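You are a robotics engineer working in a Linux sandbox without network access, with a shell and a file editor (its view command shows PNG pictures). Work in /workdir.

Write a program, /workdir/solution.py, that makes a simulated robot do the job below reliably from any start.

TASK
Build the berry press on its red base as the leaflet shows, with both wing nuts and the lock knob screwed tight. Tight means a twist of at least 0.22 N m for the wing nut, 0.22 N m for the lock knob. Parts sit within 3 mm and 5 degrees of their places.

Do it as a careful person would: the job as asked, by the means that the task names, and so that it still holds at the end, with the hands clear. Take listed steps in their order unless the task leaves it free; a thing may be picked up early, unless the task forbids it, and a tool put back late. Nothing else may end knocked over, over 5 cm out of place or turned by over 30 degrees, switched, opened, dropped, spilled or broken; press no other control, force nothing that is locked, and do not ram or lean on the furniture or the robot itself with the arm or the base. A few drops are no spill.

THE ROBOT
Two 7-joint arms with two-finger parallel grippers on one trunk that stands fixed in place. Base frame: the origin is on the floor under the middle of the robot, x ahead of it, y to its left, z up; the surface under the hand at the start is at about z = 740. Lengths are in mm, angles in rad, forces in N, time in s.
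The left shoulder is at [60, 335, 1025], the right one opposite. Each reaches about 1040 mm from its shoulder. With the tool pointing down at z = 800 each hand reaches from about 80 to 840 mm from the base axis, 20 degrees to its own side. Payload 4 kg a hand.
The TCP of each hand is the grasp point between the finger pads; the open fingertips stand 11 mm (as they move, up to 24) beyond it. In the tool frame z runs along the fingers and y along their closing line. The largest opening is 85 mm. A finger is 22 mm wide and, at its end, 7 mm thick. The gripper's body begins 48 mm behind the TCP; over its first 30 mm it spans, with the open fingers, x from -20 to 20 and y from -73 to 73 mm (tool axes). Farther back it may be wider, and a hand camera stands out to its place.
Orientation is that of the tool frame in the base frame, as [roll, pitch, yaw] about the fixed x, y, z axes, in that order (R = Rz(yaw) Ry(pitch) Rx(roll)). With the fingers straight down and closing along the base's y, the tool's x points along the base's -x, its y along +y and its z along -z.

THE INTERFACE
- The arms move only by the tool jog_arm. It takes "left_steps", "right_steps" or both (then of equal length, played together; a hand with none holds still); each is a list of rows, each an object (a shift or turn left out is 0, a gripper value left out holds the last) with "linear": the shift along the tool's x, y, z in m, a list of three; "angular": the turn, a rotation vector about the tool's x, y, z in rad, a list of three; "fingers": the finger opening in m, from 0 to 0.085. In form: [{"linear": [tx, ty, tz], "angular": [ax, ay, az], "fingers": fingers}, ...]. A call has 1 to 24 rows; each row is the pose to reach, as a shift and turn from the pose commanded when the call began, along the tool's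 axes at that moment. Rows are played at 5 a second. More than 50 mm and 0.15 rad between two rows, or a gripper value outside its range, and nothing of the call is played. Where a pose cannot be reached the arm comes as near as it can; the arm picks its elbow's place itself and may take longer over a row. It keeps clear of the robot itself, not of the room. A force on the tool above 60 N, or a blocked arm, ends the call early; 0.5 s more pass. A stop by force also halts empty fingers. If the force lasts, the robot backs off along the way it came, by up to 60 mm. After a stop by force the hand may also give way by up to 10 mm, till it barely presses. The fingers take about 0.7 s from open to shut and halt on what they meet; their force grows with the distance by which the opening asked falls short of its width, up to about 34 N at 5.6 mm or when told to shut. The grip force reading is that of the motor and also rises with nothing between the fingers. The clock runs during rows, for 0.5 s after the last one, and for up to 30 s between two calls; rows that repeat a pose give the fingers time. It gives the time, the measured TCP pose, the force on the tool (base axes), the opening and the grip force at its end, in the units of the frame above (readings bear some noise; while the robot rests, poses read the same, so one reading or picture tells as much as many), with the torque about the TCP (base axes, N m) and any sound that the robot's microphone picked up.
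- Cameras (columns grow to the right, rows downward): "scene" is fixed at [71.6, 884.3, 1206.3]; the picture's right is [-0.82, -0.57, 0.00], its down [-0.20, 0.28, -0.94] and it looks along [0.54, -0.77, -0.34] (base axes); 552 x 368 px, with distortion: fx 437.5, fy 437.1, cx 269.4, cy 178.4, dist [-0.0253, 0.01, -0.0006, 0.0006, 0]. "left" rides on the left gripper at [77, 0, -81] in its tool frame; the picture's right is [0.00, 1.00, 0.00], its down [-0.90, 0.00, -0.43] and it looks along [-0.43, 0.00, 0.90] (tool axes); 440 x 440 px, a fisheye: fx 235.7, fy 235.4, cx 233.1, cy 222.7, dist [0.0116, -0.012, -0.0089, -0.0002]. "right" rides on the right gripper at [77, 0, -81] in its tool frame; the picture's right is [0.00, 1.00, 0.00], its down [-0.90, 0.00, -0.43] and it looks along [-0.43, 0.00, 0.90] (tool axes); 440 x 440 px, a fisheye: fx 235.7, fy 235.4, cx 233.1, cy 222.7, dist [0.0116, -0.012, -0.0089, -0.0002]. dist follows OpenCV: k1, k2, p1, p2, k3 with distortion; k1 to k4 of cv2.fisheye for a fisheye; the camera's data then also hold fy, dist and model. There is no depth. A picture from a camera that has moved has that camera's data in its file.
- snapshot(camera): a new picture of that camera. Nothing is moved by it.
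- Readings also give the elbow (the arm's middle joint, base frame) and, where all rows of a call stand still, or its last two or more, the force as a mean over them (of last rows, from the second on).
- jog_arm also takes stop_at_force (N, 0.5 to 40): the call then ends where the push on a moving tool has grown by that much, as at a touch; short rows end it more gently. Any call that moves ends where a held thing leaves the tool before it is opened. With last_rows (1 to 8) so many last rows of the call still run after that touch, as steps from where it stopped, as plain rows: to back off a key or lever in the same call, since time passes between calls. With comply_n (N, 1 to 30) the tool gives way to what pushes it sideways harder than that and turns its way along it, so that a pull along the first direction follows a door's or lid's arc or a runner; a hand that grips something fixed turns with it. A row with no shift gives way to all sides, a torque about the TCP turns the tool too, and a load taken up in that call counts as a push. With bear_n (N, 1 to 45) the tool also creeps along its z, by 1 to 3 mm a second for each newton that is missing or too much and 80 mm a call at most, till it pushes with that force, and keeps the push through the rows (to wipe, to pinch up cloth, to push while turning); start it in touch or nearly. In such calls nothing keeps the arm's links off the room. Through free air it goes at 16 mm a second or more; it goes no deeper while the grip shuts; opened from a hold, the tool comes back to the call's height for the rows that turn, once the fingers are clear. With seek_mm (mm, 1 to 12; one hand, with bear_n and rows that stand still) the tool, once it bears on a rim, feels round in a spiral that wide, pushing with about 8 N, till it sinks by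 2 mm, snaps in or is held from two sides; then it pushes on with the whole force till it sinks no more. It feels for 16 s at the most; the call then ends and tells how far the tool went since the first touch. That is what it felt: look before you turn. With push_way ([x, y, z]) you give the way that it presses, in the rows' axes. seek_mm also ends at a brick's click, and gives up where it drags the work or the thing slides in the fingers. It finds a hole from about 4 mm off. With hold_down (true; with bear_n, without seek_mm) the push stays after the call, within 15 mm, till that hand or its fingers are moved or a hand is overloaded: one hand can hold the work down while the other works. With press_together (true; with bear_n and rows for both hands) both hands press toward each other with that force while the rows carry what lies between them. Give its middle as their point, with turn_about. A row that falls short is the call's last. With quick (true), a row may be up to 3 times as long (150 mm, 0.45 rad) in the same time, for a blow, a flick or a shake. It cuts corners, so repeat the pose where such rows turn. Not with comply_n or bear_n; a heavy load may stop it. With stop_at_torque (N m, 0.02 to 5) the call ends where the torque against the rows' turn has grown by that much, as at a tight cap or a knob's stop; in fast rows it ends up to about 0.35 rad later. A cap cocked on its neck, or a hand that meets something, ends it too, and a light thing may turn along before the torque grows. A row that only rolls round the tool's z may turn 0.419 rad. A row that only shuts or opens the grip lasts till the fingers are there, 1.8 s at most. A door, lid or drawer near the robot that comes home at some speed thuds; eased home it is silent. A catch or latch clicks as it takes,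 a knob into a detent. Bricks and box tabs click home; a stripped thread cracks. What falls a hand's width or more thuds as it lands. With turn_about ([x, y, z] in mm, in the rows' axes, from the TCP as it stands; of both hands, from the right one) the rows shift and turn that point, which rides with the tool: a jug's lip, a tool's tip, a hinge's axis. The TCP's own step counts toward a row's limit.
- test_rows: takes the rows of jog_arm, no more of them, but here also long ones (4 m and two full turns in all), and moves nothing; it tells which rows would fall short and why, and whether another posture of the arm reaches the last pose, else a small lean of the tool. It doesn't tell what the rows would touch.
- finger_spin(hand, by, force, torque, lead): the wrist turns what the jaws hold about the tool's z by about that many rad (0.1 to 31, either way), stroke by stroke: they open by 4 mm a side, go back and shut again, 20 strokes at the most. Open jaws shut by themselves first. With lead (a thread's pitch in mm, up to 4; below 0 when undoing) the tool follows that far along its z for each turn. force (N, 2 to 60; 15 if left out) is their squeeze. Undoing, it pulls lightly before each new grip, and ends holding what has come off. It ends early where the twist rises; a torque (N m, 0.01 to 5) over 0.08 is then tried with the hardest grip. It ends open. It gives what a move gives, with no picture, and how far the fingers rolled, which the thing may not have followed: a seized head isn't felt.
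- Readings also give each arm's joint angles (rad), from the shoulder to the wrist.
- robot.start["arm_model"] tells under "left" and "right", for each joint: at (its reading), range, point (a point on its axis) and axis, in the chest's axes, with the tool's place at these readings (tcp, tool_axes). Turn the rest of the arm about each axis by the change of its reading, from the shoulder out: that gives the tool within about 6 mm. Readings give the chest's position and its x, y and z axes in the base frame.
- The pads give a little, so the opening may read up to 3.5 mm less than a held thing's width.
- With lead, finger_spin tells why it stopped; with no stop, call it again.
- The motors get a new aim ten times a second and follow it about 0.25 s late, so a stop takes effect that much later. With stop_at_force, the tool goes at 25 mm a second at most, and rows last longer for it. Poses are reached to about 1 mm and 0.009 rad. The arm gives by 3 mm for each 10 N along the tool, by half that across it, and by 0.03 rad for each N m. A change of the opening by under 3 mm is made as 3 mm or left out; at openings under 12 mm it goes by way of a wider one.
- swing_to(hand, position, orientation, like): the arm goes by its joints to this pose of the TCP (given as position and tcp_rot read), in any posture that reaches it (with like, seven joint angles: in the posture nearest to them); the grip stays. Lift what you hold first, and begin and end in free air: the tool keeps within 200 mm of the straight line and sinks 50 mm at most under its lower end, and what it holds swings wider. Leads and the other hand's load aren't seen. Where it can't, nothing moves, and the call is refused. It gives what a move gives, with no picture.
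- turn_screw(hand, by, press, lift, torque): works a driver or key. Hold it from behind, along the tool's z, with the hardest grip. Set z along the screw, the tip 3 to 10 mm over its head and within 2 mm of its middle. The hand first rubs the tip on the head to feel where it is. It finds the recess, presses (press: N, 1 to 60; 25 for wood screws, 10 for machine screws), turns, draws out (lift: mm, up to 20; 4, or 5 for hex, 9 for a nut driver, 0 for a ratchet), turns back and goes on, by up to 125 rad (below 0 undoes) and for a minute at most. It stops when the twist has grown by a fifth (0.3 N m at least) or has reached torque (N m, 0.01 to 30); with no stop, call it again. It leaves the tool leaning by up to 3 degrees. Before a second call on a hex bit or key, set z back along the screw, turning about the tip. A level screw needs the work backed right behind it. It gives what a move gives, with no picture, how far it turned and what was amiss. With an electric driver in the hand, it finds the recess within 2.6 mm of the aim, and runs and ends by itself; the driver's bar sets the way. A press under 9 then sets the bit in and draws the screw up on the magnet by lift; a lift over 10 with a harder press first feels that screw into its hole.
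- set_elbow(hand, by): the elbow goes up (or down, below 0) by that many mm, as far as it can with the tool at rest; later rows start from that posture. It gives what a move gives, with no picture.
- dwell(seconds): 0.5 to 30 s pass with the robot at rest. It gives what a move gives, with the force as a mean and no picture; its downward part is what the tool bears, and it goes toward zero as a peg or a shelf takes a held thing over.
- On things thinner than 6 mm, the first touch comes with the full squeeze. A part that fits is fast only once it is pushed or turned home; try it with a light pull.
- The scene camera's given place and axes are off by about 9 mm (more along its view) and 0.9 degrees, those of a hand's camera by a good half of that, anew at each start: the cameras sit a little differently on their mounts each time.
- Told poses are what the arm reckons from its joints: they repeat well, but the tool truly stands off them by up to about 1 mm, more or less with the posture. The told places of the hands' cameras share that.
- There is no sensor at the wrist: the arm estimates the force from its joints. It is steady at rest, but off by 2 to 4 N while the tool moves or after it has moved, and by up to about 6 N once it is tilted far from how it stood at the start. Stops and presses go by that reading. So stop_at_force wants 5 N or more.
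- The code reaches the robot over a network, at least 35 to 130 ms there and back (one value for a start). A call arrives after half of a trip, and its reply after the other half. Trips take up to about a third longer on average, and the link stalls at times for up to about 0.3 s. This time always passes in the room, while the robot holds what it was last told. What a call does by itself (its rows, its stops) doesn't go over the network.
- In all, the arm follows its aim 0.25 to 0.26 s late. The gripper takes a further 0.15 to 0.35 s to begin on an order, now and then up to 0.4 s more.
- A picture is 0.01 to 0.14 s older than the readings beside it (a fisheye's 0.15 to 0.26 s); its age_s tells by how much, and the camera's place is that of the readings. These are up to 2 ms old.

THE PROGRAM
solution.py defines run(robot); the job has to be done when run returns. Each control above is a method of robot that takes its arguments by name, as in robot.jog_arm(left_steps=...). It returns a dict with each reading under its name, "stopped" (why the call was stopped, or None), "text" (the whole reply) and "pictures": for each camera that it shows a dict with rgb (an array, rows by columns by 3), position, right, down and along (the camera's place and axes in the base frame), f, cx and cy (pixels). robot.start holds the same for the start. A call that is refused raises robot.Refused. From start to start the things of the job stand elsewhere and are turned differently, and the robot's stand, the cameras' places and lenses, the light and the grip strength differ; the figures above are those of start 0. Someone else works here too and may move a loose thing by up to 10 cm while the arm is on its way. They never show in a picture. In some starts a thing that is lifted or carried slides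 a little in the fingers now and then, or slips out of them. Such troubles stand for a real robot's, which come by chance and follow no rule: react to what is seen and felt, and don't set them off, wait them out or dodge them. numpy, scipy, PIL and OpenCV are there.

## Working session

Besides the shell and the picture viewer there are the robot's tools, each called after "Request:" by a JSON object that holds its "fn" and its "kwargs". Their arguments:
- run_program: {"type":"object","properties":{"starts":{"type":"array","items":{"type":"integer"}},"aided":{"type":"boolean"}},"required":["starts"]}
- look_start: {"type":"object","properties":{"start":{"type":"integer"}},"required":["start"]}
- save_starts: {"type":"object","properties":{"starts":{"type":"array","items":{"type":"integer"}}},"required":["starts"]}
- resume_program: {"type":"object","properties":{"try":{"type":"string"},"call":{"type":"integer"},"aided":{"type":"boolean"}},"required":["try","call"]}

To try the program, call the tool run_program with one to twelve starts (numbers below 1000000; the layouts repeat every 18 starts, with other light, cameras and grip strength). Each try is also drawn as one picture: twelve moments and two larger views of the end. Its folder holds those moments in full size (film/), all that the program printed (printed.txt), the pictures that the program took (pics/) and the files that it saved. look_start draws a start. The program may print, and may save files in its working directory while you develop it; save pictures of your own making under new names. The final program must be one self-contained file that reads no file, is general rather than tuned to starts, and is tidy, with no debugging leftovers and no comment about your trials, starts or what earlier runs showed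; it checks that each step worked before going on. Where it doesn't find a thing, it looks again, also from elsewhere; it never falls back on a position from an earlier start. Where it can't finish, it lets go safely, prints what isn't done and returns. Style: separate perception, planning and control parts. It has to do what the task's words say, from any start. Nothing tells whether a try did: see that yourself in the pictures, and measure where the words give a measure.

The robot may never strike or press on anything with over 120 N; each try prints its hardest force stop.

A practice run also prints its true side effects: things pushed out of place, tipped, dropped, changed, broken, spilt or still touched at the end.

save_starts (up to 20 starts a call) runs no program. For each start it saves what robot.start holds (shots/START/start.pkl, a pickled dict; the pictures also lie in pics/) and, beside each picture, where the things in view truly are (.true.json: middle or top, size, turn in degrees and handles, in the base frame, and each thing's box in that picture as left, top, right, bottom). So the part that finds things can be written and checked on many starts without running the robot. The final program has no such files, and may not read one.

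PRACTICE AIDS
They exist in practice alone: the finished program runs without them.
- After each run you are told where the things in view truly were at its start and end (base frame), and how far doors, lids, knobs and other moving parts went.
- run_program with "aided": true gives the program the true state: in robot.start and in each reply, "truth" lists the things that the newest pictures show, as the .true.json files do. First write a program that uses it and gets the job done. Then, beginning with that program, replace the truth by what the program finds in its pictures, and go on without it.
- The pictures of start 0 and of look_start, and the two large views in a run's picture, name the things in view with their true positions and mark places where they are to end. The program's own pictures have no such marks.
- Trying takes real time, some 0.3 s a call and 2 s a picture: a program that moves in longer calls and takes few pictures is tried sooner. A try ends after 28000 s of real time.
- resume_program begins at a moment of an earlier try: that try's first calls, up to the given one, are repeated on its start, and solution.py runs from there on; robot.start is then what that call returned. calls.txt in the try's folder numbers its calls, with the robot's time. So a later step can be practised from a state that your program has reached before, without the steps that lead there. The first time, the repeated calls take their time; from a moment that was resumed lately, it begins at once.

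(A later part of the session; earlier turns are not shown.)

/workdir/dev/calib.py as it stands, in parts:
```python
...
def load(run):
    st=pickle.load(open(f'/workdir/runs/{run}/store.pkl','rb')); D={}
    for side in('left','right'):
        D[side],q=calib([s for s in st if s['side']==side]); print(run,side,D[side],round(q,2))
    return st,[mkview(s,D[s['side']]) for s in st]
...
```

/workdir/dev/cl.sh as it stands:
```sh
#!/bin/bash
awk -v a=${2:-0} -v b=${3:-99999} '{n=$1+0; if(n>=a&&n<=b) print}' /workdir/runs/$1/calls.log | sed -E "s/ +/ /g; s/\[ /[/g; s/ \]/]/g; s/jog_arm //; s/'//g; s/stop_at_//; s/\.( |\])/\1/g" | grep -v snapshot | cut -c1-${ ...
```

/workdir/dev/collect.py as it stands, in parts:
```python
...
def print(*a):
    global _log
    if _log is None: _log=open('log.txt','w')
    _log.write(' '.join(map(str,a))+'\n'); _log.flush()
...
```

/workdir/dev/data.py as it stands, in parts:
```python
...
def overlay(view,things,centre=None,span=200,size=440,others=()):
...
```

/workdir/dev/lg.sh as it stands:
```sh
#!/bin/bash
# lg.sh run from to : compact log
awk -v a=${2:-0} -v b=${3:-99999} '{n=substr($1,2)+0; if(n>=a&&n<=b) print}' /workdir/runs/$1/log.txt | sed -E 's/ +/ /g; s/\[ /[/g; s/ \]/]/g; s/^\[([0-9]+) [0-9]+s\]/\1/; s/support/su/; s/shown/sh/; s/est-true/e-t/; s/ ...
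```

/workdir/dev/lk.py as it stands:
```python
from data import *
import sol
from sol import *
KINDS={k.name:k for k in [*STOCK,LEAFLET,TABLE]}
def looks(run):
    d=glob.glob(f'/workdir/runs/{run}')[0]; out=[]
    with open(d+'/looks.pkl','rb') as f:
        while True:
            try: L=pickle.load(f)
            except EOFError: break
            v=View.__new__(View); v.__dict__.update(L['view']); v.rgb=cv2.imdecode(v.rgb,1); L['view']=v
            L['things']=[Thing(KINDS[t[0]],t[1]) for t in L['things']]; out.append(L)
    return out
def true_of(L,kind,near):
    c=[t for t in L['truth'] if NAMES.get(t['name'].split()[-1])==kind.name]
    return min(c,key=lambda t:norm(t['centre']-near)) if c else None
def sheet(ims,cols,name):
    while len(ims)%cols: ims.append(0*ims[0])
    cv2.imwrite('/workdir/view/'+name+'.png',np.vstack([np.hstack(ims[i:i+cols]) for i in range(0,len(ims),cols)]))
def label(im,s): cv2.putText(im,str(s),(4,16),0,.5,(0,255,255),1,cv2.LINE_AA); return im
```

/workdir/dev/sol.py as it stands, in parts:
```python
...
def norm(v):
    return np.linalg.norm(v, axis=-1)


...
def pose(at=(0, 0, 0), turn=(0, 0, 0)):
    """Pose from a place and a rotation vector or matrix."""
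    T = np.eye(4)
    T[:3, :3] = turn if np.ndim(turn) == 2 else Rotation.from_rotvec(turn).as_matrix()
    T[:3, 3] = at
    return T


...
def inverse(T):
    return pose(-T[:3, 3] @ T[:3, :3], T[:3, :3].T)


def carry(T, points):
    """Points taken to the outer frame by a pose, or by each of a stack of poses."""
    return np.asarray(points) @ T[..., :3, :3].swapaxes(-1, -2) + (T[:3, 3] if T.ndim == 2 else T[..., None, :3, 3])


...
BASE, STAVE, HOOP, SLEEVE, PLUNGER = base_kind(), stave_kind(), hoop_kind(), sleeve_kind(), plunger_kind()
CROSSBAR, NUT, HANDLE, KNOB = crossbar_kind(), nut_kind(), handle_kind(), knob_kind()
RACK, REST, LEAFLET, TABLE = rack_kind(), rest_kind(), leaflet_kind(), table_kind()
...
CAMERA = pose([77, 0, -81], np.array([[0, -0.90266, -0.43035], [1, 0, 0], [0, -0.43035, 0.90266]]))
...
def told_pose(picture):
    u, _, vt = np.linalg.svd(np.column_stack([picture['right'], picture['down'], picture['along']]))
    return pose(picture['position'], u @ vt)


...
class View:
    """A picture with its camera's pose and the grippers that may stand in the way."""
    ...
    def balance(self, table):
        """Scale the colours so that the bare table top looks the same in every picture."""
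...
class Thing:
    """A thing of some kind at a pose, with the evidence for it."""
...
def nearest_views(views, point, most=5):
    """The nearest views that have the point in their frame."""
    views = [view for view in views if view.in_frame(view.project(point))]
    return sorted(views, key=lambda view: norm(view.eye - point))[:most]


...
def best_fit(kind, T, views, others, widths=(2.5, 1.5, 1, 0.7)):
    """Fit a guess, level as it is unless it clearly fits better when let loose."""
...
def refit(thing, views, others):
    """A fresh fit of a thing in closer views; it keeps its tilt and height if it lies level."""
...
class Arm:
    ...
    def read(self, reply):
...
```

```bash
cd /workdir; dev/cl.sh 013_start0 775 870 150
```

```text
775 1231.2 l 1 p[627.3 118.9 1013.2] F[0.5 0.3 0.1] M[0.11, -0.05, -0.02] w25.2/0.0 q7 -1.375 
776 1233.2 {force: 12} l 4 p[626.6 118.8 975.8] F[-0.1 1.2 1] M[-0.23, -0.18, 0.12] w25.2/0.0 q7 -1.349 
777 1235.9 {torque: 0.36} l 23 p[627.8 119.2 976] F[-1.2 -0.4 1.3] M[0.04, -0.31, 0.27] w25.2/11.7 q7 0.075 stopped in row 10 (left hand): the torque 
778 1236.7 {torque: 0.5} l 3 p[627.8 119.2 975.8] F[-1.1 0.2 0.8] M[0.03, -0.37, 0.16] w27.6/4.5 q7 0.141 stopped in row 2 (left hand): the held thing
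779 1238.0 l 1 p[627.7 119.2 976] F[-0.1 0 0.6] M[0.07, -0.21, -0.05] w25.2/0.1 q7 -0.049 stopped in row 1 (left hand): the held thing left the tool; 
780 1238.8 l 1 p[627.8 119.5 975.6] F[-0.4 -0.3 0.9] M[0.06, -0.21, 0.03] w25.2/0.1 q7 -0.19 
781 1240.2 {torque: 0.36} l 16 p[628.3 119.6 976.2] F[-0.9 0.5 0.6] M[-0.21, -0.25, 0.28] w23.9/8.1 q7 0.173 stopped in row 4 (left hand): the torque 
782 1241.3 {torque: 0.5} l 3 p[628.3 119.5 976] F[1 -0.1 -0.2] M[0.09, -0.08, -0.03] w31.6/2.0 q7 0.199 stopped in row 3 (left hand): the torque grew 
783 1242.5 l 1 p[628.3 119.6 976.2] F[1.1 0.3 -0.9] M[0.09, -0.11, -0.04] w24.8/0.0 q7 0.017 
784 1243.8 {torque: 0.36} l 15 p[630.1 120.3 976.2] F[3.3 1.4 0.8] M[-0.23, -0.29, 0.11] w23.9/8.5 q7 0.265 stopped in row 4 (left hand): the torque g
785 1244.9 {torque: 0.5} l 3 p[629.4 119.7 976.2] F[-0.2 -0.3 0] M[0.03, -0.41, 0.06] w34.4/0.0 q7 0.3 stopped in row 3 (left hand): the torque grew b
786 1246.1 l 1 p[629.7 120 976.3] F[0.7 -0.7 0.9] M[0.2, -0.09, -0.1] w24.8/0.1 q7 0.115 
787 1247.3 {torque: 0.36} l 14 p[632.6 121 976.6] F[3.2 0.7 -0.1] M[-0.38, -0.38, 0.15] w26.0/13.7 q7 0.351 stopped in row 3 (left hand): the torque g
788 1248.3 {torque: 0.5} l 3 p[632.7 121.3 976.6] F[-0.7 1 0.7] M[-0.55, -0.21, 0.41] w26.0/32.1 q7 0.354 stopped in row 2 (left hand): the torque gre
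789 1249.4 l 1 p[633.1 121.3 976.4] F[0.7 0 0.5] M[0.01, -0.06, 0.02] w25.2/0.1 q7 0.168 stopped in row 1 (left hand): the held thing left the tool; t
790 1250.2 l 1 p[633.1 121.1 976.4] F[0.3 -0.4 1] M[0.0, -0.08, -0.05] w25.2/0.0 q7 0.023 
791 1251.8 {torque: 0.36} l 15 p[636.3 119.9 976.3] F[2.6 -0.7 -0.4] M[-0.26, -0.23, 0.23] w28.8/22.8 q7 0.567 stopped in row 5 (left hand): the torqu
792 1253.4 {torque: 0.5} l 3 p[637.4 118.6 976.5] F[5.1 -2 0.9] M[-0.53, -0.19, 0.3] w29.3/20.9 q7 0.689 
793 1255.0 l 1 p[635.8 120.1 976.4] F[1.8 2.4 0.1] M[-0.44, -0.23, 0.17] w28.0/19.5 q7 0.508 
794 1257.5 {torque: 0.36} l 12 p[636.2 106.7 976.9] F[3.3 -1.2 0.2] M[0.11, -0.07, -0.1] w25.6/0.1 q7 1.176 stopped in row 5 (left hand): the held thi
795 1258.7 {torque: 0.5} l 3 p[635.2 103.6 977.2] F[1.3 -3.6 0.6] M[-0.26, -0.08, 0.05] w25.6/0.1 q7 1.304 
796 1259.5 l 1 p[635.2 107.6 977] F[1.3 -0.3 0.4] M[-0.16, -0.45, -0.03] w25.6/0.0 q7 1.117 
797 1261.4 {torque: 0.36} l 8 p[631.4 94.5 977.5] F[-0.2 -0.8 1.3] M[-0.09, -0.18, -0.07] w25.6/0.1 q7 1.719 stopped in row 5 (left hand): the torque 
798 1262.5 {torque: 0.5} l 3 p[629.5 91.4 977.5] F[-2.7 -5 0.5] M[0.05, -0.01, 0.07] w26.0/0.5 q7 1.847 
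799 1263.3 l 1 p[630.9 95.4 977.4] F[0.5 -1 1.4] M[0.08, -0.16, 0.07] w25.6/0.1 q7 1.665 
800 1265.1 {torque: 0.36} l 4 p[623.3 86.2 977.7] F[-1.3 1.1 1.3] M[-0.11, -0.27, 0.05] w26.0/0.3 q7 2.22 stopped in row 4 (left hand): the torque gre
801 1266.3 {torque: 0.5} l 3 p[621 83.8 977.4] F[-5.1 -0.4 1.8] M[-0.13, -0.04, 0.19] w26.0/1.2 q7 2.346 
802 1267.1 l 1 p[623.2 86.3 977.5] F[-0.9 1.2 0.4] M[-0.05, -0.34, -0.12] w25.6/0.0 q7 2.162 
803 1267.9 l 1 p[623.6 86.7 977.3] F[0.4 1.4 1] M[-0.19, -0.13, 0.02] w25.6/0.1 q7 1.955 
804 1268.7 l 1 p[623.2 88.5 1013.1] F[1 0.8 0.6] M[-0.08, -0.08, 0.06] w25.6/0.0 q7 1.92 
805 1272.6 l 9 p[623.5 88.3 1012.6] F[0 0.9 0.7] M[-0.12, -0.06, -0.08] w25.6/0.2 q7 -1.311 
806 1273.4 l 1 p[627.7 118.4 1013.2] F[0 0.1 -0.2] M[0.02, -0.18, 0.09] w25.6/0.1 q7 -1.272 
807 1275.4 {force: 12} l 4 p[624.8 118.4 993] F[-6.3 0.7 3.4] M[0.08, 0.01, -0.01] w21.1/3.0 q7 -1.239 stopped in row 4 (left hand): the force on the 
808 1276.4 l 2 p[627.3 118.8 1020.5] F[-0.1 0.9 0] M[-0.17, -0.15, -0.21] w25.2/0.0 q7 -1.281 
809 1277.4 dwell {seconds: 0.5} 
811 1278.6 dwell {seconds: 0.5} 
812 1284.1 l 8 p[627.7 119.3 1022.4] F[-0.5 0.8 1.2] M[-0.12, -0.32, -0.1] w25.2/0.0 q7 -0.326 
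813 1285.2 dwell {seconds: 0.5} 
815 1286.3 dwell {seconds: 0.5} 
816 1287.5 l 1 p[627.7 119.2 1021.9] F[-0.1 -0.4 -0.5] M[0.06, -0.18, -0.03] w25.2/0.0 q7 -0.442 
817 1288.2 l 1 p[629 120.3 1012.6] F[-0.7 0.2 0.7] M[0.07, -0.21, 0.02] w25.2/0.0 q7 -0.429 
818 1290.3 {force: 12} l 4 p[629.4 120 976.3] F[-0.9 -0.4 0.4] M[0.13, -0.25, 0.06] w25.2/0.1 q7 -0.38 
819 1292.2 {torque: 0.36} l 13 p[630.6 121.9 976.8] F[1.3 0.6 0] M[-0.17, -0.31, 0.5] w26.5/18.0 q7 0.405 stopped in row 7 (left hand): the torque gre
820 1293.1 {torque: 0.5} l 3 p[629.8 121.3 977.3] F[-0.6 1.4 0.3] M[-0.25, -0.28, -0.03] w34.4/0.1 q7 0.384 stopped in row 2 (left hand): the torque g
821 1293.9 l 1 p[630.4 121.8 976.6] F[0.4 0 0.3] M[-0.1, -0.14, 0.01] w24.4/0.1 q7 0.197 
822 1295.1 {torque: 0.36} l 9 p[633.9 122.3 977] F[7.1 -1.4 -0.1] M[-0.21, -0.09, 0.3] w26.5/16.0 q7 0.45 stopped in row 4 (left hand): the torque gre
823 1296.1 {torque: 0.5} l 3 p[633.9 122.3 977.8] F[-0.9 2.7 1.5] M[0.28, -0.5, -0.06] w26.5/4.0 q7 0.468 stopped in row 3 (left hand): the torque gre
824 1298.1 l 1 p[633.4 122.4 978.1] F[-0.1 0.4 -0.3] M[-0.03, -0.2, -0.14] w25.2/0.1 q7 0.279 
825 1299.4 {torque: 0.36} l 9 p[636.4 121.4 978.1] F[1.6 -0.3 1.1] M[-0.16, -0.4, 0.09] w28.4/19.2 q7 0.59 stopped in row 4 (left hand): the torque gr
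826 1301.5 {torque: 0.5} l 3 p[637.6 120.3 978] F[5.5 -2.1 1] M[-0.24, -0.39, 0.37] w28.8/20.3 q7 0.716 
827 1302.9 l 1 p[635.7 121.6 978.2] F[2.3 1.7 1.1] M[-0.15, -0.32, 0.02] w27.6/19.2 q7 0.536 
828 1303.9 {torque: 0.36} l 7 p[636.8 121 978.2] F[1.5 1.9 0.7] M[-0.26, -0.14, 0.0] w28.4/17.4 q7 0.628 stopped in row 3 (left hand): the torque grew
829 1305.5 {torque: 0.5} l 3 p[638.1 119.8 978.2] F[5.4 -1.9 0.7] M[-0.45, -0.01, 0.28] w29.3/20.5 q7 0.752 
830 1307.0 l 1 p[636.4 121.5 978.1] F[0.4 -0.9 0.4] M[0.11, -0.15, -0.04] w28.0/19.0 q7 0.564 
831 1308.1 {torque: 0.36} l 7 p[638.2 119.8 978.1] F[2.6 -0.6 1.1] M[-0.21, 0.01, -0.04] w29.3/19.8 q7 0.738 stopped in row 3 (left hand): the torque 
832 1309.7 {torque: 0.5} l 3 p[638.8 118.2 978] F[4.5 -2.6 1.2] M[-0.32, -0.12, 0.31] w30.0/22.0 q7 0.855 
833 1310.5 l 1 p[637.7 120.6 977.9] F[1.4 1.3 -0.9] M[-0.24, -0.05, -0.05] w28.8/17.9 q7 0.675 
834 1311.6 {torque: 0.36} l 6 p[639.1 118.1 977.9] F[2.8 -0.8 0.1] M[-0.12, 0.11, -0.17] w30.0/19.8 q7 0.853 stopped in row 3 (left hand): the torque 
835 1313.2 {torque: 0.5} l 3 p[639.7 116.2 977.8] F[2.9 -3 1.8] M[-0.3, -0.02, 0.27] w30.8/21.0 q7 0.969 
836 1314.0 l 1 p[639.2 118.7 978.1] F[1.4 -1.4 1.3] M[0.04, -0.11, -0.12] w29.5/18.2 q7 0.799 
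837 1315.5 {torque: 0.36} l 5 p[637.1 110.6 978.5] F[-2 -2.9 1.3] M[-0.04, 0.1, -0.02] w23.2/1.0 q7 1.143 stopped in row 3 (left hand): the torque gre
838 1316.6 {torque: 0.5} l 3 p[637.3 109.1 978.3] F[-1.3 -4.8 1.1] M[-0.1, 0.05, -0.06] w26.0/1.8 q7 1.272 
839 1317.6 l 1 p[639.1 110.6 978.4] F[2.5 -2.1 0.1] M[-0.19, 0.0, -0.09] w25.6/0.4 q7 1.086 
840 1318.8 {torque: 0.36} l 3 p[635.9 103.8 978.5] F[-2.2 -9.4 2] M[-0.36, 0.1, -0.01] w26.0/1.7 q7 1.538 
841 1319.6 l 1 p[637.5 109 978.6] F[-2.3 -4.9 0.8] M[-0.04, -0.18, 0.15] w26.0/1.4 q7 1.33 
842 1320.4 l 1 p[637.6 114.6 1012.6] F[0.2 0.8 -0.1] M[-0.09, -0.13, -0.07] w25.6/0.1 q7 1.295 
843 1324.5 l 10 p[638.5 114.8 1013.8] F[-0.3 0.8 0.1] M[-0.15, -0.35, -0.01] w25.6/0.0 q7 -2.154 
844 1326.1 l 1 p[630 120.6 1011.8] F[-1.2 0.5 0] M[-0.11, -0.36, 0.05] w25.6/0.1 q7 -2.162 
845 1328.0 {force: 12} l 4 p[628.5 120 994.2] F[-0.5 1.1 -0.5] M[-0.21, -0.22, -0.02] w25.6/0.0 q7 -2.138 stopped in row 4 (left hand): the force on t
846 1329.0 l 2 p[629.2 121.1 1021.9] F[0 -0.3 -0.4] M[0.06, -0.2, -0.12] w25.6/0.1 q7 -2.183 
847 1330.1 dwell {seconds: 0.5} 
849 1331.2 dwell {seconds: 0.5} 
850 1336.9 swing_to {hand: left, position: [627.87, 123.2, 1070.42]} l 0 p[627.9 123.5 1070.9] F[0.3 1 0.7] M[-0.22, -0.09, -0.19] w25.6/0.0 q7 -2.192
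851 1340.6 swing_to {hand: left, position: [617.73, 143.1, 1072.5]} l 0 p[617.5 143.4 1072.2] F[-0.1 -1 -0.2] M[0.23, -0.16, 0.07] w25.6/0.2 q7 -1.182
852 1344.2 swing_to {hand: left, position: [615.62, 140.82, 1073.59]} l 0 p[615.6 140.4 1073.8] F[0.2 0.4 -0.4] M[-0.06, -0.28, -0.12] w25.6/0.1 q7 -0
853 1347.9 swing_to {hand: left, position: [627.43, 121.27, 1074.25]} l 0 p[627.3 121 1074.8] F[0.1 1 1.9] M[-0.17, -0.11, -0.06] w25.6/0.0 q7 0.833 
854 1348.9 swing_to {hand: left, position: [629.32, 120.64, 1022.12]} l 0 p[628.6 120.6 1023.1] F[-1 0.1 -0.2] M[-0.03, -0.33, -0.06] w25.6/0.0 q7 0.8
855 1350.0 dwell {seconds: 0.5} 
857 1351.2 dwell {seconds: 0.5} 
858 1353.5 l 5 p[629.2 120.3 1022.1] F[-0.4 0.4 0] M[-0.02, -0.21, -0.1] w25.6/0.1 q7 -0.532 
859 1354.3 l 1 p[627.8 124.3 1013.2] F[0.6 0.4 1.8] M[-0.01, -0.02, -0.12] w25.6/0.1 q7 -0.518 
860 1356.3 {force: 12} l 4 p[627.9 123.6 977.3] F[-0.5 -0.4 2.2] M[0.07, -0.1, 0.09] w25.6/0.1 q7 -0.485 
861 1358.2 {torque: 0.36} l 21 p[630.9 121.5 978] F[1.9 -0.6 1.1] M[-0.28, -0.3, 0.28] w26.5/12.7 q7 0.274 stopped in row 7 (left hand): the torque gr
862 1359.2 {torque: 0.5} l 3 p[631.6 121.8 978] F[2.7 0.2 -0.5] M[-0.19, -0.29, 0.93] w25.2/29.9 q7 0.257 stopped in row 2 (left hand): the torque gre
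863 1360.2 l 1 p[631 121.4 978.6] F[-1 0.4 -0.1] M[-0.04, -0.3, -0.02] w25.2/0.1 q7 0.093 stopped in row 1 (left hand): the held thing left the tool; 
864 1361.0 l 1 p[631 121.5 978.5] F[-0.1 0.9 -0.2] M[-0.11, -0.25, -0.06] w25.2/0.0 q7 -0.047 
865 1362.3 {torque: 0.36} l 18 p[634.6 121.7 978.4] F[4.2 0.6 1.1] M[-0.34, -0.23, 0.09] w26.7/12.0 q7 0.328 stopped in row 4 (left hand): the torque 
866 1364.4 {torque: 0.5} l 3 p[635.8 120.9 978.5] F[8.2 -2.8 0.7] M[-0.41, -0.07, 0.51] w28.4/21.5 q7 0.445 
867 1366.0 l 1 p[632.3 121.7 977.9] F[-0.6 0.4 0.2] M[0.02, -0.3, 0.0] w32.1/1.5 q7 0.271 stopped in row 1 (left hand): the held thing left the tool; 
868 1367.5 l 1 p[632.3 122.2 977.2] F[-0.7 -0.3 1.7] M[0.09, -0.19, 0.03] w24.8/0.2 q7 0.127 
869 1368.9 l 4 p[631.6 122.2 1022.9] F[-0.2 1 1.3] M[-0.15, -0.15, -0.25] w24.8/0.1 q7 0.103 
870 1370.0 dwell {seconds: 0.5} 
```

```bash
cd /workdir; grep -n "def overlay" -A22 dev/data.py dev/*.py | head -40; dev/cl.sh 013_start0 645 657 150; dev/cl.sh 013_start0 922 928 150
```

```text
dev/data.py:24:def overlay(view,things,centre=None,span=200,size=440,others=()):
dev/data.py-25-    import sol,cv2
dev/data.py-26-    if centre is None: M=np.eye(3)[:2]*size/440
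dev/data.py-27-    else:
dev/data.py-28-        c=view.project(np.array(centre,float)); k=size/(span*235/np.linalg.norm(view.eye-centre)); M=np.array([[k,0,size/2-k*c[0]],[0,k,size/2-k*c[1]]])
dev/data.py-29-    im=cv2.warpAffine(np.clip(view.rgb*view.gain,0,255).astype(np.uint8)[...,::-1],M,(size,size),flags=cv2.INTER_CUBIC)
dev/data.py-30-    for i,t in enumerate(things):
dev/data.py-31-        P,_,_=t.lines_in(view,others)
dev/data.py-32-        if len(P):
dev/data.py-33-            for p in view.project(sol.carry(t.pose,P))@M[:,:2].T+M[:,2]: cv2.circle(im,tuple(int(a*16) for a in p),14,[(0,255,0),(255,0,0),(255,0,255),(255,255,0)][i%4],-1,cv2.LINE_AA,4)
dev/data.py-34-    return im
dev/data.py-35-def world(s):
dev/data.py-36-    import sol
dev/data.py-37-    table,L,F=pickle.load(open(f'/workdir/dev/cache_world{s}.pkl','rb')); K={k.name:k for k in sol.STOCK}; out=[sol.Thing(sol.LEAFLET,L)]
dev/data.py-38-    for n,T,sc in F: t=sol.Thing(K[n],T); t.support=sc; t.colour=t.shown=1; out.append(t)
dev/data.py-39-    return table,out
--
dev/data.py:24:def overlay(view,things,centre=None,span=200,size=440,others=()):
dev/data.py-25-    import sol,cv2
dev/data.py-26-    if centre is None: M=np.eye(3)[:2]*size/440
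dev/data.py-27-    else:
dev/data.py-28-        c=view.project(np.array(centre,float)); k=size/(span*235/np.linalg.norm(view.eye-centre)); M=np.array([[k,0,size/2-k*c[0]],[0,k,size/2-k*c[1]]])
dev/data.py-29-    im=cv2.warpAffine(np.clip(view.rgb*view.gain,0,255).astype(np.uint8)[...,::-1],M,(size,size),flags=cv2.INTER_CUBIC)
dev/data.py-30-    for i,t in enumerate(things):
dev/data.py-31-        P,_,_=t.lines_in(view,others)
dev/data.py-32-        if len(P):
dev/data.py-33-            for p in view.project(sol.carry(t.pose,P))@M[:,:2].T+M[:,2]: cv2.circle(im,tuple(int(a*16) for a in p),14,[(0,255,0),(255,0,0),(255,0,255),(255,255,0)][i%4],-1,cv2.LINE_AA,4)
dev/data.py-34-    return im
dev/data.py-35-def world(s):
dev/data.py-36-    import sol
dev/data.py-37-    table,L,F=pickle.load(open(f'/workdir/dev/cache_world{s}.pkl','rb')); K={k.name:k for k in sol.STOCK}; out=[sol.Thing(sol.LEAFLET,L)]
dev/data.py-38-    for n,T,sc in F: t=sol.Thing(K[n],T); t.support=sc; t.colour=t.shown=1; out.append(t)
dev/data.py-39-    return table,out
645 979.9 r 17 p[288.7 -405.3 1095.2] F[0.6 0.6 1.1] M[0.03, 0.14, -0.01] w53.6/0.1 q7 -0.131 
646 984.1 l 14 p[524 233.4 839.1] F[-0.2 1.1 0.5] M[-0.04, -0.28, 0.07] w53.6/0.0 q7 -1.072 
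647 985.2 dwell {seconds: 0.5} 
649 986.4 dwell {seconds: 0.5} 
650 987.9 l 1 p[523.8 231.6 807.4] F[0.1 0.5 1.6] M[-0.08, -0.21, 0.06] w53.6/0.0 q7 -0.984 
651 990.0 {force: 12} l 1 p[524.5 231.6 768.1] F[-0.5 1.5 0.2] M[-0.14, -0.3, -0.03] w53.6/0.0 q7 -0.949 
652 991.0 {force: 12} l 2 p[524.3 232 763.9] F[-0.3 1.1 0.7] M[-0.15, -0.29, 0.05] w53.6/0.1 q7 -0.941 
653 992.5 l 2 p[524.9 232.9 763.7] F[-0.5 1.4 2.4] M[-0.12, -0.31, 0.06] w4.1/30.2 q7 -0.944 stopped in row 2 (left hand): the held thing left the too
654 993.4 l 2 p[524.8 232.8 763.7] F[0 0.8 0.7] M[-0.12, -0.34, 0.08] w4.1/29.7 q7 -0.944 
655 995.2 l 2 p[524.8 232.9 763.7] F[0.1 0.9 0.5] M[-0.14, -0.32, 0.08] w53.6/0.2 q7 -0.944 
656 996.6 {force: 20} l 3 p[524.8 232.9 783.7] F[0.1 0.8 -0.4] M[-0.17, -0.26, -0.09] w53.6/0.1 q7 -0.953 
657 997.6 l 2 p[525.2 233.4 828.8] F[-1 -0.9 0.1] M[0.14, -0.36, -0.08] w53.6/0.1 q7 -0.974 
922 1457.8 dwell {seconds: 0.5} 
923 1459.0 l 2 p[528.6 223.4 807.4] F[0.3 0.3 0.7] M[-0.1, -0.06, -0.03] w53.2/0.1 q7 2.409 
924 1461.8 {force: 12} l 1 p[528.8 223.3 769] F[0.4 0.9 1] M[-0.1, -0.09, 0.11] w53.2/0.1 q7 2.424 
925 1463.0 {force: 12} l 3 p[528.9 222.8 762.6] F[-0.9 0.7 -0.7] M[-0.04, -0.26, -0.03] w53.2/0.0 q7 2.428 
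926 1464.6 l 2 p[529 223.3 763.3] F[-0.7 1.3 2.3] M[0.06, -0.29, -0.1] w0.0/27.4 q7 2.424 stopped in row 2 (left hand): the held thing left the tool; 
927 1466.2 l 2 p[529.2 223.2 763.4] F[0 0.9 1.6] M[0.01, -0.2, -0.22] w54.0/0.1 q7 2.424 
928 1467.6 {force: 20} l 3 p[528.3 223.4 783] F[0.7 0.2 0.2] M[-0.07, -0.06, -0.28] w54.0/0.0 q7 2.421 
```

```bash
cd /workdir/dev; cat > v1.py <<'E'
from lk import *
Ls=looks('013_start0'); ims=[]
for L in Ls:
    if L['call'] in (588,598,603,644,649,917,922,610):
        v=L['view']
        if L['load']: t=Thing(KINDS[L['load'][0]],L['tool']@L['load'][1]); th=[t]+[x for x in L['things'] if x.kind in (BASE,CROSSBAR)]
        else:
            t=min([x for x in L['things'] if x.kind is NUT],key=lambda x:norm(x.middle-L['tool'][:3,3])); th=[t]
        ims.append(label(overlay(v,th,t.middle if L['call']!=603 else None,110,330),L['call']))
sheet(ims,4,'a')
E
python3 v1.py
```

```text
(no output)
```

View /workdir/view/a.png

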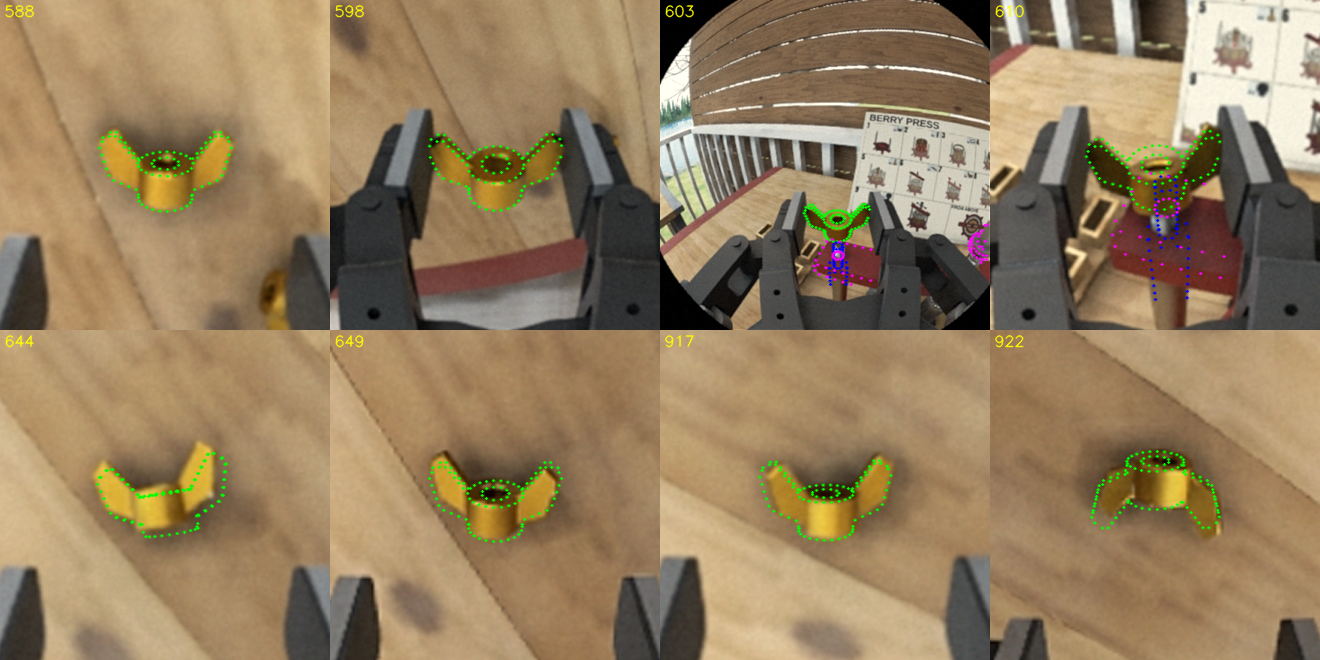

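```bash
cd /workdir; n=$(grep "STATE crossbar" runs/013_start5/log.txt | sed -E 's/^\[([0-9]+).*/\1/'); dev/lg.sh 013_start5 $n | head -42; echo ------; n=$(grep "STATE sleeve" runs/013_start1/log.txt | sed -E 's/^\[([0-9]+).*/\1/'); dev/lg.sh 013_start1 $n | head -24; grep -n "MISHAP\|SHOVE\|HEMMED" runs/013_start1/log.txt | cut -c1-200 | head
```

```text
526 on seat su 0.66 sh 0.97 views 1 misfit 0.19 moved [-0.2 0.3 -0.5] e-t [-0.1 1 0] tilt 0/0 yaw -3/177
526 STATE crossbar cpu 62
526 FETCH wing nut at [655.7 -335.9 749.2] right tilt 0 w 43.6 cost 3.5 direct True slide [0 0 0]
530 MISHAP the wing nut is not where it was
532 SEARCH NEAR [655.7 -335.9 749.2]
541 missing {}
541 FETCH wing nut at [655.1 -335.6 749.2] right tilt 0 w 43.6 cost 3.5 direct True slide [0 0 0]
545 MISHAP the wing nut is not where it was
547 SEARCH NEAR [655.1 -335.6 749.2]
556 missing {'wing nut': 1}
556 FETCH wing nut at [535.6 -332.6 749.2] right tilt 0 w 43.6 cost 3.5 direct True slide [0 0 0]
561 confirm moved 0.3 turn 0.2 e-t [-0.1 -0.8 0.2] tilt 90/90 yaw 149/149
571 in hand su 0.70 sh 0.99 moved [0 0.4 -0.1] turn [-0.2 -0.5 0.6] e-t [-0 -0.8 0.7] tilt 90/90 yaw -31/148
575 in hand su 0.67 sh 0.99 moved [-0.1 0 0.1] turn [-0 0 0] e-t [0.3 0.2 -1.1] tilt 0/0 yaw -25/155
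575 press su 0.65 sh 0.03 moved [1 -0.1 0] e-t [0.5 -1.4 0] tilt 0/0 yaw 177/177
580 in hand su 0.66 sh 0.98 moved [0.1 0.1 -0.1] turn [0 -0 0] e-t [1 -0.2 -0.4] tilt 0/1 yaw -25/156
580 release at [680 -33.2 966.6] tool tilt 91 F [-2.2 0 0.2]
586 on seat su 0.68 sh 1.00 views 1 misfit 0.22 moved [0.2 0.4 -0.5] e-t [1.2 0.2 -0.5] tilt 0/0 yaw -25/156
586 TWIST ('right', 12, array([0.5, 0.8, -0 , 0.8, 0 , 1.3, -0.1]))
590 press su 0.54 sh 0.18 moved [-0.1 0.4 0] e-t [0.4 -1 0.1] tilt 0/0 yaw 177/177
590 on thread score 0.58 sh 0.93 moved [-0.3 -0.1 0.8] e-t [0.5 0.1 0.9] tilt 0/0 yaw -25/156
714 fork_down turns 0.0
718 on thread score 0.63 sh 0.96 moved [-0.8 1.4 -4] e-t [0.1 1.7 4] tilt 0/0 yaw -55/125
718 MISHAP the wing nut is not screwed home
718 TWIST ('right', 9, array([0.5, 0.9, -0 , 0.7, 0 , 1.4, 0.7]))
722 press su 0.55 sh 0.22 moved [-0.6 0.5 0.1] e-t [-0.1 -0.4 0.1] tilt 0/0 yaw 177/177
722 on thread score 0.57 sh 0.95 moved [0.3 0.8 -3.8] e-t [0.6 1.5 4.3] tilt 0/0 yaw -55/125
779 fork_down turns 0.0
783 on thread score 0.42 sh 0.90 moved [0.5 -3 -7.7] e-t [-0.3 1.9 0.3] tilt 0/0 yaw -72/114
792 on thread score 0.57 sh 0.96 moved [0.8 -4.4 -8.1] e-t [0.1 0.5 -0.1] tilt 1/0 yaw -66/114
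792 MISHAP the wing nut is not on its stud
792 SEARCH NEAR [679.2 -32.1 962]
803 missing {'wing nut': 2}
803 SEARCH EVERYWHERE wing nut
834 missing {'wing nut': 2}
834 SEARCH NEAR [573.8 -16.3 849]
843 missing {'wing nut': 2}
843 SEARCH NEAR [704.4 289.4 755.8]
854 missing {'wing nut': 2}
854 SEARCH EVERYWHERE wing nut
885 missing {'wing nut': 2}
885 SEARCH NEAR [573.8 -16.3 849]
------
505 on seat su 0.90 sh 0.93 views 1 misfit 0.26 moved [-0.2 -0.6 0.4] e-t [-0.3 -0.1 0.9] tilt 0/0 yaw 150/114
505 STATE sleeve cpu 71
505 FETCH plunger at [838.8 -323.1 804] right tilt 24 w 31 cost -0.2 direct True slide [0 0 0]
509 confirm moved 0.7 turn 0.0 e-t [-0.7 -0.6 -0] tilt 0/0 yaw -5/46
519 in hand su 0.63 sh 0.78 moved [-0.8 0.2 1.9] turn [0.5 0.4 0.2] e-t [-1.3 -0.8 -2.4] tilt 0/0 yaw -95/46
520 MISHAP halted on the way (stopped in row 5 (right hand): the held thing left the tool; the commanded pose is now the measured one)
521 SEARCH NEAR [826.5 -286.7 994]
531 missing {'plunger': 1}
531 SEARCH EVERYWHERE plunger
563 missing {'plunger': 1}
563 SEARCH NEAR [627.9 2.6 849]
573 missing {'plunger': 1}
573 SEARCH NEAR [704.4 289.1 755.8]
584 missing {'plunger': 1}
584 SEARCH NEAR [469.9 -216.3 796.5]
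596 missing {'plunger': 1}
596 SEARCH EVERYWHERE plunger
628 missing {'plunger': 1}
628 SEARCH NEAR [627.9 2.6 849]
637 missing {'plunger': 1}
637 SEARCH NEAR [704.4 289.1 755.8]
647 missing {'plunger': 1}
647 SEARCH NEAR [469.8 -216.2 796.5]
659 missing {'plunger': 1}
82:[342 538s] MISHAP the grasp of the stave failed
89:[368 580s] MISHAP halted on the way (stopped in row 9 (left hand): the held thing left the tool; the commanded pose is now the measured one)
130:[520 805s] MISHAP halted on the way (stopped in row 5 (right hand): the held thing left the tool; the commanded pose is now the measured one)
```

```bash
cd /workdir; for s in 4 6; do echo == $s; dev/lg.sh 013_start$s | grep -v "in hand\|press su\|on seat\|release\|confirm\|STATE stave\|SET DOWN" | awk '{k=$2$3$4; if(k!=p||$2=="FETCH") print; p=k}' | head -36; done
```

```text
== 4
46 missing {}
46 STATE survey cpu 17
46 HEMMED stave [755.4 40.9 746]
46 SHOVE stave at [755.4 40.9 746] left tilt 34 slide [49 -118.3 0] to [796.6 -20.6 746]
58 SEARCH NEAR [796.6 -20.6 746]
67 missing {}
67 HEMMED stave [755.4 -12.8 746]
67 SHOVE stave at [755.4 -12.8 746] right tilt 20 slide [0 28 0] to [749.1 1.1 746]
80 SEARCH NEAR [749.1 1.1 746]
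89 missing {}
89 HEMMED stave [747.9 3.6 746]
89 SHOVE stave at [747.9 3.6 746] left tilt 34 slide [33.7 -81.3 0] to [776.3 -42.7 746]
102 SEARCH NEAR [776.3 -42.7 746]
113 missing {}
113 FETCH stave at [764.2 -17.7 746] left tilt 45 w 36 cost -0.5 direct True slide [0 0 0]
149 FETCH stave at [696.7 75.7 746] left tilt 30 w 36 cost 0.2 direct True slide [0 0 0]
187 FETCH stave at [487.9 403.3 746] left tilt 20 w 36 cost 2.5 direct True slide [0 0 0]
225 FETCH stave at [439.6 23.9 746] left tilt 30 w 36 cost 2.8 direct True slide [0 0 0]
259 FETCH stave at [833.5 199.3 746] left tilt 30 w 36 cost 3.3 direct False slide [0 0 0]
286 FETCH stave at [493.9 -5 797.5] right tilt 10 w 36 cost -1.2 direct True slide [0 0 0]
332 FETCH stave at [656.4 321.9 746] left tilt 38 w 36 cost 4.1 direct False slide [0 0 0]
359 FETCH stave at [495.4 -4.6 797.5] right tilt 10 w 12 cost -1.0 direct True slide [0 0 0]
394 FETCH stave at [585 389.4 746] right tilt 38 w 36 cost 3.0 direct True slide [0 0 0]
399 MISHAP the stave is not where it was
401 SEARCH NEAR [585 389.4 746]
412 missing {}
412 FETCH stave at [771.9 361.8 746] left tilt 30 w 36 cost 3.4 direct False slide [0 0 0]
438 FETCH stave at [494.7 -4.5 797.5] right tilt 0 w 12 cost -0.9 direct True slide [0 0 0]
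479 FETCH stave at [584.5 388.7 746] right tilt 38 w 36 cost 3.6 direct False slide [0 0 0]
483 MISHAP the stave is not where it was
485 SEARCH NEAR [584.5 388.7 746]
496 missing {'stave': 1}
496 SEARCH EVERYWHERE stave
527 missing {'stave': 1}
527 SEARCH NEAR [660.5 -105.2 849]
537 missing {'stave': 1}
== 6
46 missing {}
46 STATE survey cpu 23
46 FETCH stave at [622.3 320 797.5] left tilt 20 w 36 cost -0.3 direct True slide [0 0 0]
80 FETCH stave at [553.9 163.6 764.1] left tilt 20 w 36 cost 1.5 direct True slide [0 0 0]
117 FETCH stave at [755.6 341.4 753.6] left tilt 23 w 36 cost 1.9 direct True slide [0 0 0]
148 SEEK 4 
157 FETCH stave at [717.9 371.7 746] left tilt 30 w 36 cost 3.2 direct True slide [0 0 0]
193 FETCH stave at [541.9 456.8 746] right tilt 38 w 36 cost 3.4 direct True slide [0 0 0]
231 FETCH stave at [813.5 179.1 757.6] left tilt 29 w 36 cost 4.3 direct False slide [0 0 0]
259 FETCH stave at [519.2 418.4 797.5] left tilt 20 w 12 cost 0.3 direct True slide [0 0 0]
294 FETCH stave at [851.4 290.7 746] left tilt 30 w 36 cost 3.4 direct False slide [0 0 0]
321 MISHAP the stave is not where it was
323 SEARCH NEAR [519.5 419.5 797.5]
332 missing {}
332 FETCH stave at [830.3 159.9 746] left tilt 30 w 36 cost 3.4 direct False slide [0 0 0]
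358 FETCH stave at [669 420.5 797.5] left tilt 40 w 12 cost 0.6 direct True slide [0 0 0]
393 FETCH stave at [520.7 354.3 746] right tilt 38 w 36 cost 3.9 direct True slide [0 0 0]
399 MISHAP the stave is not where it was
401 SEARCH NEAR [520.7 354.3 746]
412 missing {}
412 FETCH stave at [521.3 354.1 746] right tilt 38 w 36 cost 3.9 direct True slide [0 0 0]
418 MISHAP the stave is not where it was
420 SEARCH NEAR [521.3 354.1 746]
431 missing {'stave': 1}
431 SEARCH EVERYWHERE stave
462 missing {'stave': 1}
462 SEARCH NEAR [664.2 -62.7 849]
471 missing {'stave': 1}
471 SEARCH NEAR [705.2 189.9 755.8]
481 missing {}
481 SEARCH NEAR [847.1 41 765]
495 missing {'stave': 1}
495 SEARCH EVERYWHERE stave
527 missing {'stave': 1}
527 SEARCH NEAR [664.2 -62.7 849]
537 missing {'stave': 1}
```

```bash
cd /workdir/dev; cat > v2.py <<'E'
from lk import *
import sys,re
ims=[]
for run in sys.argv[1:]:
  for d in sorted(glob.glob('/workdir/runs/'+run)):
    run=d.split('/')[-1]
    log=open(d+'/log.txt').read().splitlines()
    calls={int(l[1:].split()[0]):l.split('MISHAP the ')[1].split(' is not')[0] for l in log if 'is not where it was' in l}
    if not calls: continue
    for L in looks(run):
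        if L['call'] in calls and len(ims)<12:
            v=L['view']; k=KINDS[calls[L['call']]]
            t=min([x for x in L['things'] if x.kind is k],key=lambda x:norm(x.middle-carry(L['tool'],Z*75)))
            others=[x for x in L['things'] if x is not t]
            f=refit(t,[v],others); tr=true_of(L,k,t.middle)
            print(run,L['call'],k.name,'su %.2f col %.2f sh %.2f'%(f.support,f.colour,f.shown),'true-est',tr and (tr['centre']-t.middle).round(1), 'fit moved',(f.middle-t.middle).round(1))
            ims.append(label(overlay(v,[f],t.middle,max(k.radius*3.5,110),330,others),run[9:]+' '+str(L['call'])))
sheet(ims,4,'a')
E
python3 v2.py '013_*'
```

```text
013_start13 50 stave su 0.47 col 0.75 sh 0.53 true-est [-1.7 -0.5 -0. ] fit moved [0.4 0.3 0. ]
013_start4 399 stave su 0.35 col 0.99 sh 1.00 true-est [-1.  -0.4 -0. ] fit moved [ 0.2 -1.5  0. ]
013_start4 483 stave su 0.40 col 0.98 sh 1.00 true-est [-0.5  0.3 -0. ] fit moved [ 0.5 -0.5  0. ]
013_start5 530 wing nut su 0.64 col 0.35 sh 1.00 true-est [-0.7 -0.1 -0.2] fit moved [-0.8  0.7 -0. ]
013_start5 545 wing nut su 0.60 col 0.35 sh 1.00 true-est [-0.1 -0.4 -0.2] fit moved [-0.1  0.5 -0. ]
013_start6 321 stave su 0.16 col 0.18 sh 1.00 true-est [  1.5 -65.5 -51.5] fit moved [-5.1 14.9 -0. ]
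013_start6 399 stave su 0.43 col 0.72 sh 1.00 true-est [ 0.3 -0.3 -0. ] fit moved [ 1.7 -0.5  0. ]
013_start6 418 stave su 0.41 col 0.71 sh 1.00 true-est [-0.3 -0.1 -0. ] fit moved [ 0.7 -0.2  0. ]
```

View /workdir/view/a.png

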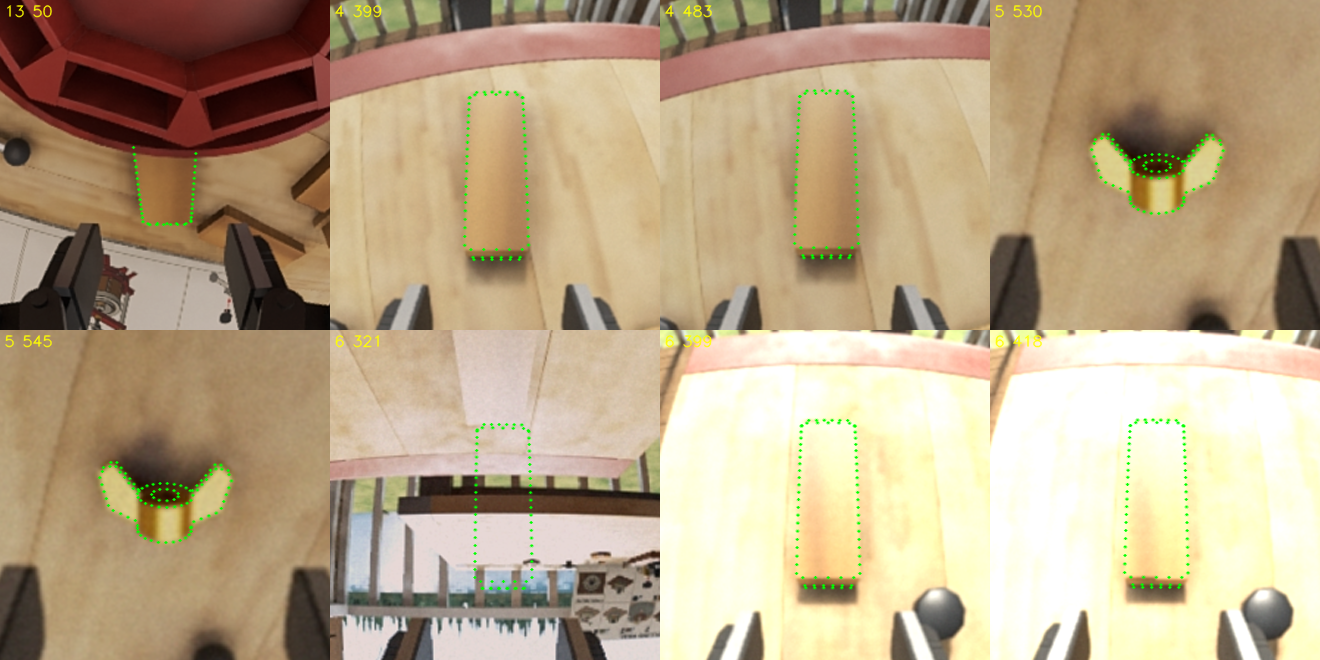

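```bash
cd /workdir; ls runs/013_start1/pics | sed -n '1,6p;200,206p'; cat runs/013_start1/pics/$(ls runs/013_start1/pics | grep json | sed -n 20p) | head -c 700; echo; sed -n 1,23p dev/data.py; dev/cl.sh 013_start1 515 531 200;  dev/cl.sh 013_start6 312 320 200; du -sh runs; df -h /workdir | tail -1
```

```text
000_left.json
000_left.png
000_right.json
000_right.png
000_scene.json
000_scene.png
1249_right.png
1252_right.json
1252_right.png
1255_right.json
1255_right.png
1258_right.json
1258_right.png
{"position": [572.7, -42.4, 1023.5], "right": [-0.711, 0.7032, 0.0052], "down": [0.234, 0.2296, 0.9447], "along": [0.6631, 0.673, -0.3278], "f": 235.7, "cx": 233.1, "cy": 222.7, "fy": 235.4, "dist": [0.0116, -0.012, -0.0089, -0.0002], "model": "fisheye", "age_s": 0.18}
import sys,pickle,glob,json,time; sys.path.insert(0,'/workdir/dev')
import numpy as np
np.set_printoptions(suppress=True,precision=2,linewidth=200)
SURVEYS={int(d.split('start')[1]):d for d in glob.glob('/workdir/runs/00[45]_start*')}
NAMES={'base':'base','stave':'stave','hoop':'hoop','sleeve':'sleeve','plunger':'plunger','crossbar':'crossbar','nut':'wing nut','handle':'handle','knob':'lock knob','rack':'rack','rest':'rest'}
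def truth(s):
    T={}
    for f in glob.glob(f'/workdir/shots/{s}/pics/*.true.json'):
        d=json.load(open(f))
        for t in (d if isinstance(d,list) else d.get('things',d)): T[(t['name'],tuple(t['centre']))]=t
    return [dict(t,kind=NAMES[t['name'].split()[-1]]) for t in T.values()]
def store(s): return pickle.load(open(SURVEYS[s]+'/store.pkl','rb'))
def start(s): return pickle.load(open(f'/workdir/shots/{s}/start.pkl','rb'))
def survey(s):
    import sol,os
    st=store(s); f=f'/workdir/dev/cache_mount{s}.pkl'
    if os.path.exists(f): M=pickle.load(open(f,'rb'))
    else:
        M={k:sol.calibrate_mount([x['pic'] for x in st if x['side']==k]) for k in('left','right')}; pickle.dump(M,open(f,'wb'))
    x,y,yaw=pickle.load(open(SURVEYS[s]+'/table.pkl','rb')); table=sol.pose([x,y,740],sol.Z*yaw); V=[]
    for x in st:
        T=sol.pose(x['p'],x['R']); v=sol.View(x['pic'],sol.camera_pose(x['pic'],T,M[x['side']]),[(85,T)]); v.balance(table); v.name=x['name']; v.side=x['side']; V.append(v)
    return table,V
515 799.6 {force: 25} r 4 p[831.5 -323.4 887] F[2.5 -2.7 -1.4] M[0.76, 0.4, 0.21] w31.6/36.2 q7 -0.044 
516 800.6 r 2 p[829.7 -323.1 934.9] F[1.7 -2.1 -2.1] M[0.54, 0.1, 0.11] w31.6/36.1 q7 -0.051 
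517 801.7 dwell {seconds: 0.5} 
519 802.9 dwell {seconds: 0.5} 
520 804.9 r 13 p[819.7 -286.5 1064.4] F[1.9 -2.1 0.4] M[0.5, 0.24, 0.38] w0.0/26.0 q7 -0.03 stopped in row 5 (right hand): the held thing left the tool; the commanded pose is now the measured one
521 806.5 dwell {seconds: 1} 
522 807.9 r 3 p[804.3 -338.4 950.3] F[0.9 -3.7 1] M[0.69, 0.05, 0.31] w84.7/0.0 q7 0.195 
523 809.0 dwell {seconds: 0.5} 
525 812.9 r 15 p[758.9 -216.3 932.8] F[1.6 -2.2 -0.5] M[0.54, 0.24, 0.2] w84.7/0.1 q7 1.41 
526 814.0 dwell {seconds: 0.5} 
528 819.2 r 18 p[743 -81.1 1030.1] F[1.2 -2.5 0.8] M[0.45, 0.19, 0.44] w84.7/0.1 q7 -0.213 
529 823.2 r 17 p[653.8 -280.7 871.2] F[2.4 -1.5 0] M[0.46, 0.06, 0.11] w84.7/0.1 q7 -1.689 
530 824.4 dwell {seconds: 0.5} 
313 512.9 dwell {seconds: 0.5} 
314 514.2 {force: 9} l 2 p[520.6 394.4 857.9] F[-1.3 -0.2 0.3] M[-0.48, -0.1, -0.26] w36.0/27.0 q7 0.415 
315 515.9 {force: 6} l 6 p[520.2 394.5 851.1] F[-1.5 -0.3 3.4] M[-0.56, -0.01, -0.42] w36.0/26.9 q7 0.407 
316 517.5 l 2 p[520.2 394.6 849.7] F[-1 -0.2 1.1] M[-0.52, -0.06, -0.33] w50.0/0.1 q7 0.401 
317 519.0 {force: 15} l 4 p[520.7 373.9 862.7] F[-2.3 0.3 -0.6] M[-0.44, -0.21, -0.45] w50.0/0.1 q7 0.419 
318 520.0 l 2 p[521.1 330.1 889] F[-1.5 -0.2 -0.3] M[-0.49, -0.06, -0.29] w50.0/0.1 q7 0.464 
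319 521.0 dwell {seconds: 0.5} 
3.5G	runs
/dev/vda        252G  5.0G   77G   7% /
```

```bash
cd /workdir/dev; cat >> lk.py <<'E'
def state(run,call=10**9):
    d=glob.glob(f'/workdir/runs/{run}')[0]
    n=max(k for k in (int(f.split('_')[-1][:-4]) for f in glob.glob(d+'/state_*.pkl')) if k<=call)
    st=pickle.load(open(f'{d}/state_{n}.pkl','rb')); st['T']=[]
    for nme,T,su,co,sh in st['things']:
        t=Thing(KINDS[nme],T); t.support,t.colour,t.shown=su,co,sh; st['T'].append(t)
    st['tab']=Thing(TABLE,st['table']); return st
def pics(run,a,b,st,width=85):
    """views of the pictures between two calls"""
    d=glob.glob(f'/workdir/runs/{run}')[0]; out=[]
    rows=[l.split() for l in open(d+'/calls.log') if ' snapshot ' in l]
    files=sorted((int(f.split('/')[-1].split('_')[0]),f) for f in glob.glob(d+'/pics/*.json') if 'true' not in f)
    for n,f in files:
        if a<=n<=b and n:
            p=json.load(open(f)); p['rgb']=cv2.imread(f[:-4]+'png')[...,::-1].copy(); side='left' in f.split('/')[-1]
            tool=told_pose(p)@inverse(CAMERA); v=View(p,tool@st['arms'][1-side][0],[(width,tool)]); v.gain=st['arms'][1-side][1]; v.balance(st['table']); v.n=n; out.append(v)
    return out
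E
cat > v3.py <<'E'
from lk import *
st=state('013_start1',510); V=pics('013_start1',521,531,st); print([v.n for v in V])
known=[t for t in st['T'] if t.kind is not PLUNGER]
c=np.array([761,-423,769.])
V+=nearest_views(pics('013_start1',532,563,st),c,3)
best=None
for yaw in np.arange(24)*np.pi/12:
    t=best_fit(PLUNGER,pose([761,-423,740],Z*yaw)@PLUNGER.rests[1],V,known)
    if best is None or t.score>best.score: best=t
print(best.support,best.colour,best.shown,best.middle,best.pose[:3,2]); print(carry(PLUNGER.rests[1],PLUNGER.middle))
sheet([label(overlay(v,[best],c,300,330,known),v.n) for v in V],3,'a')
E
python3 v3.py
```

```text
[523]
0.16624508933012858 0.11108822 0.5043385287029355 [ 759.92 -426.04  769.94] [ 0.17  0.96 -0.23]
[ 0.    0.   30.12]
```

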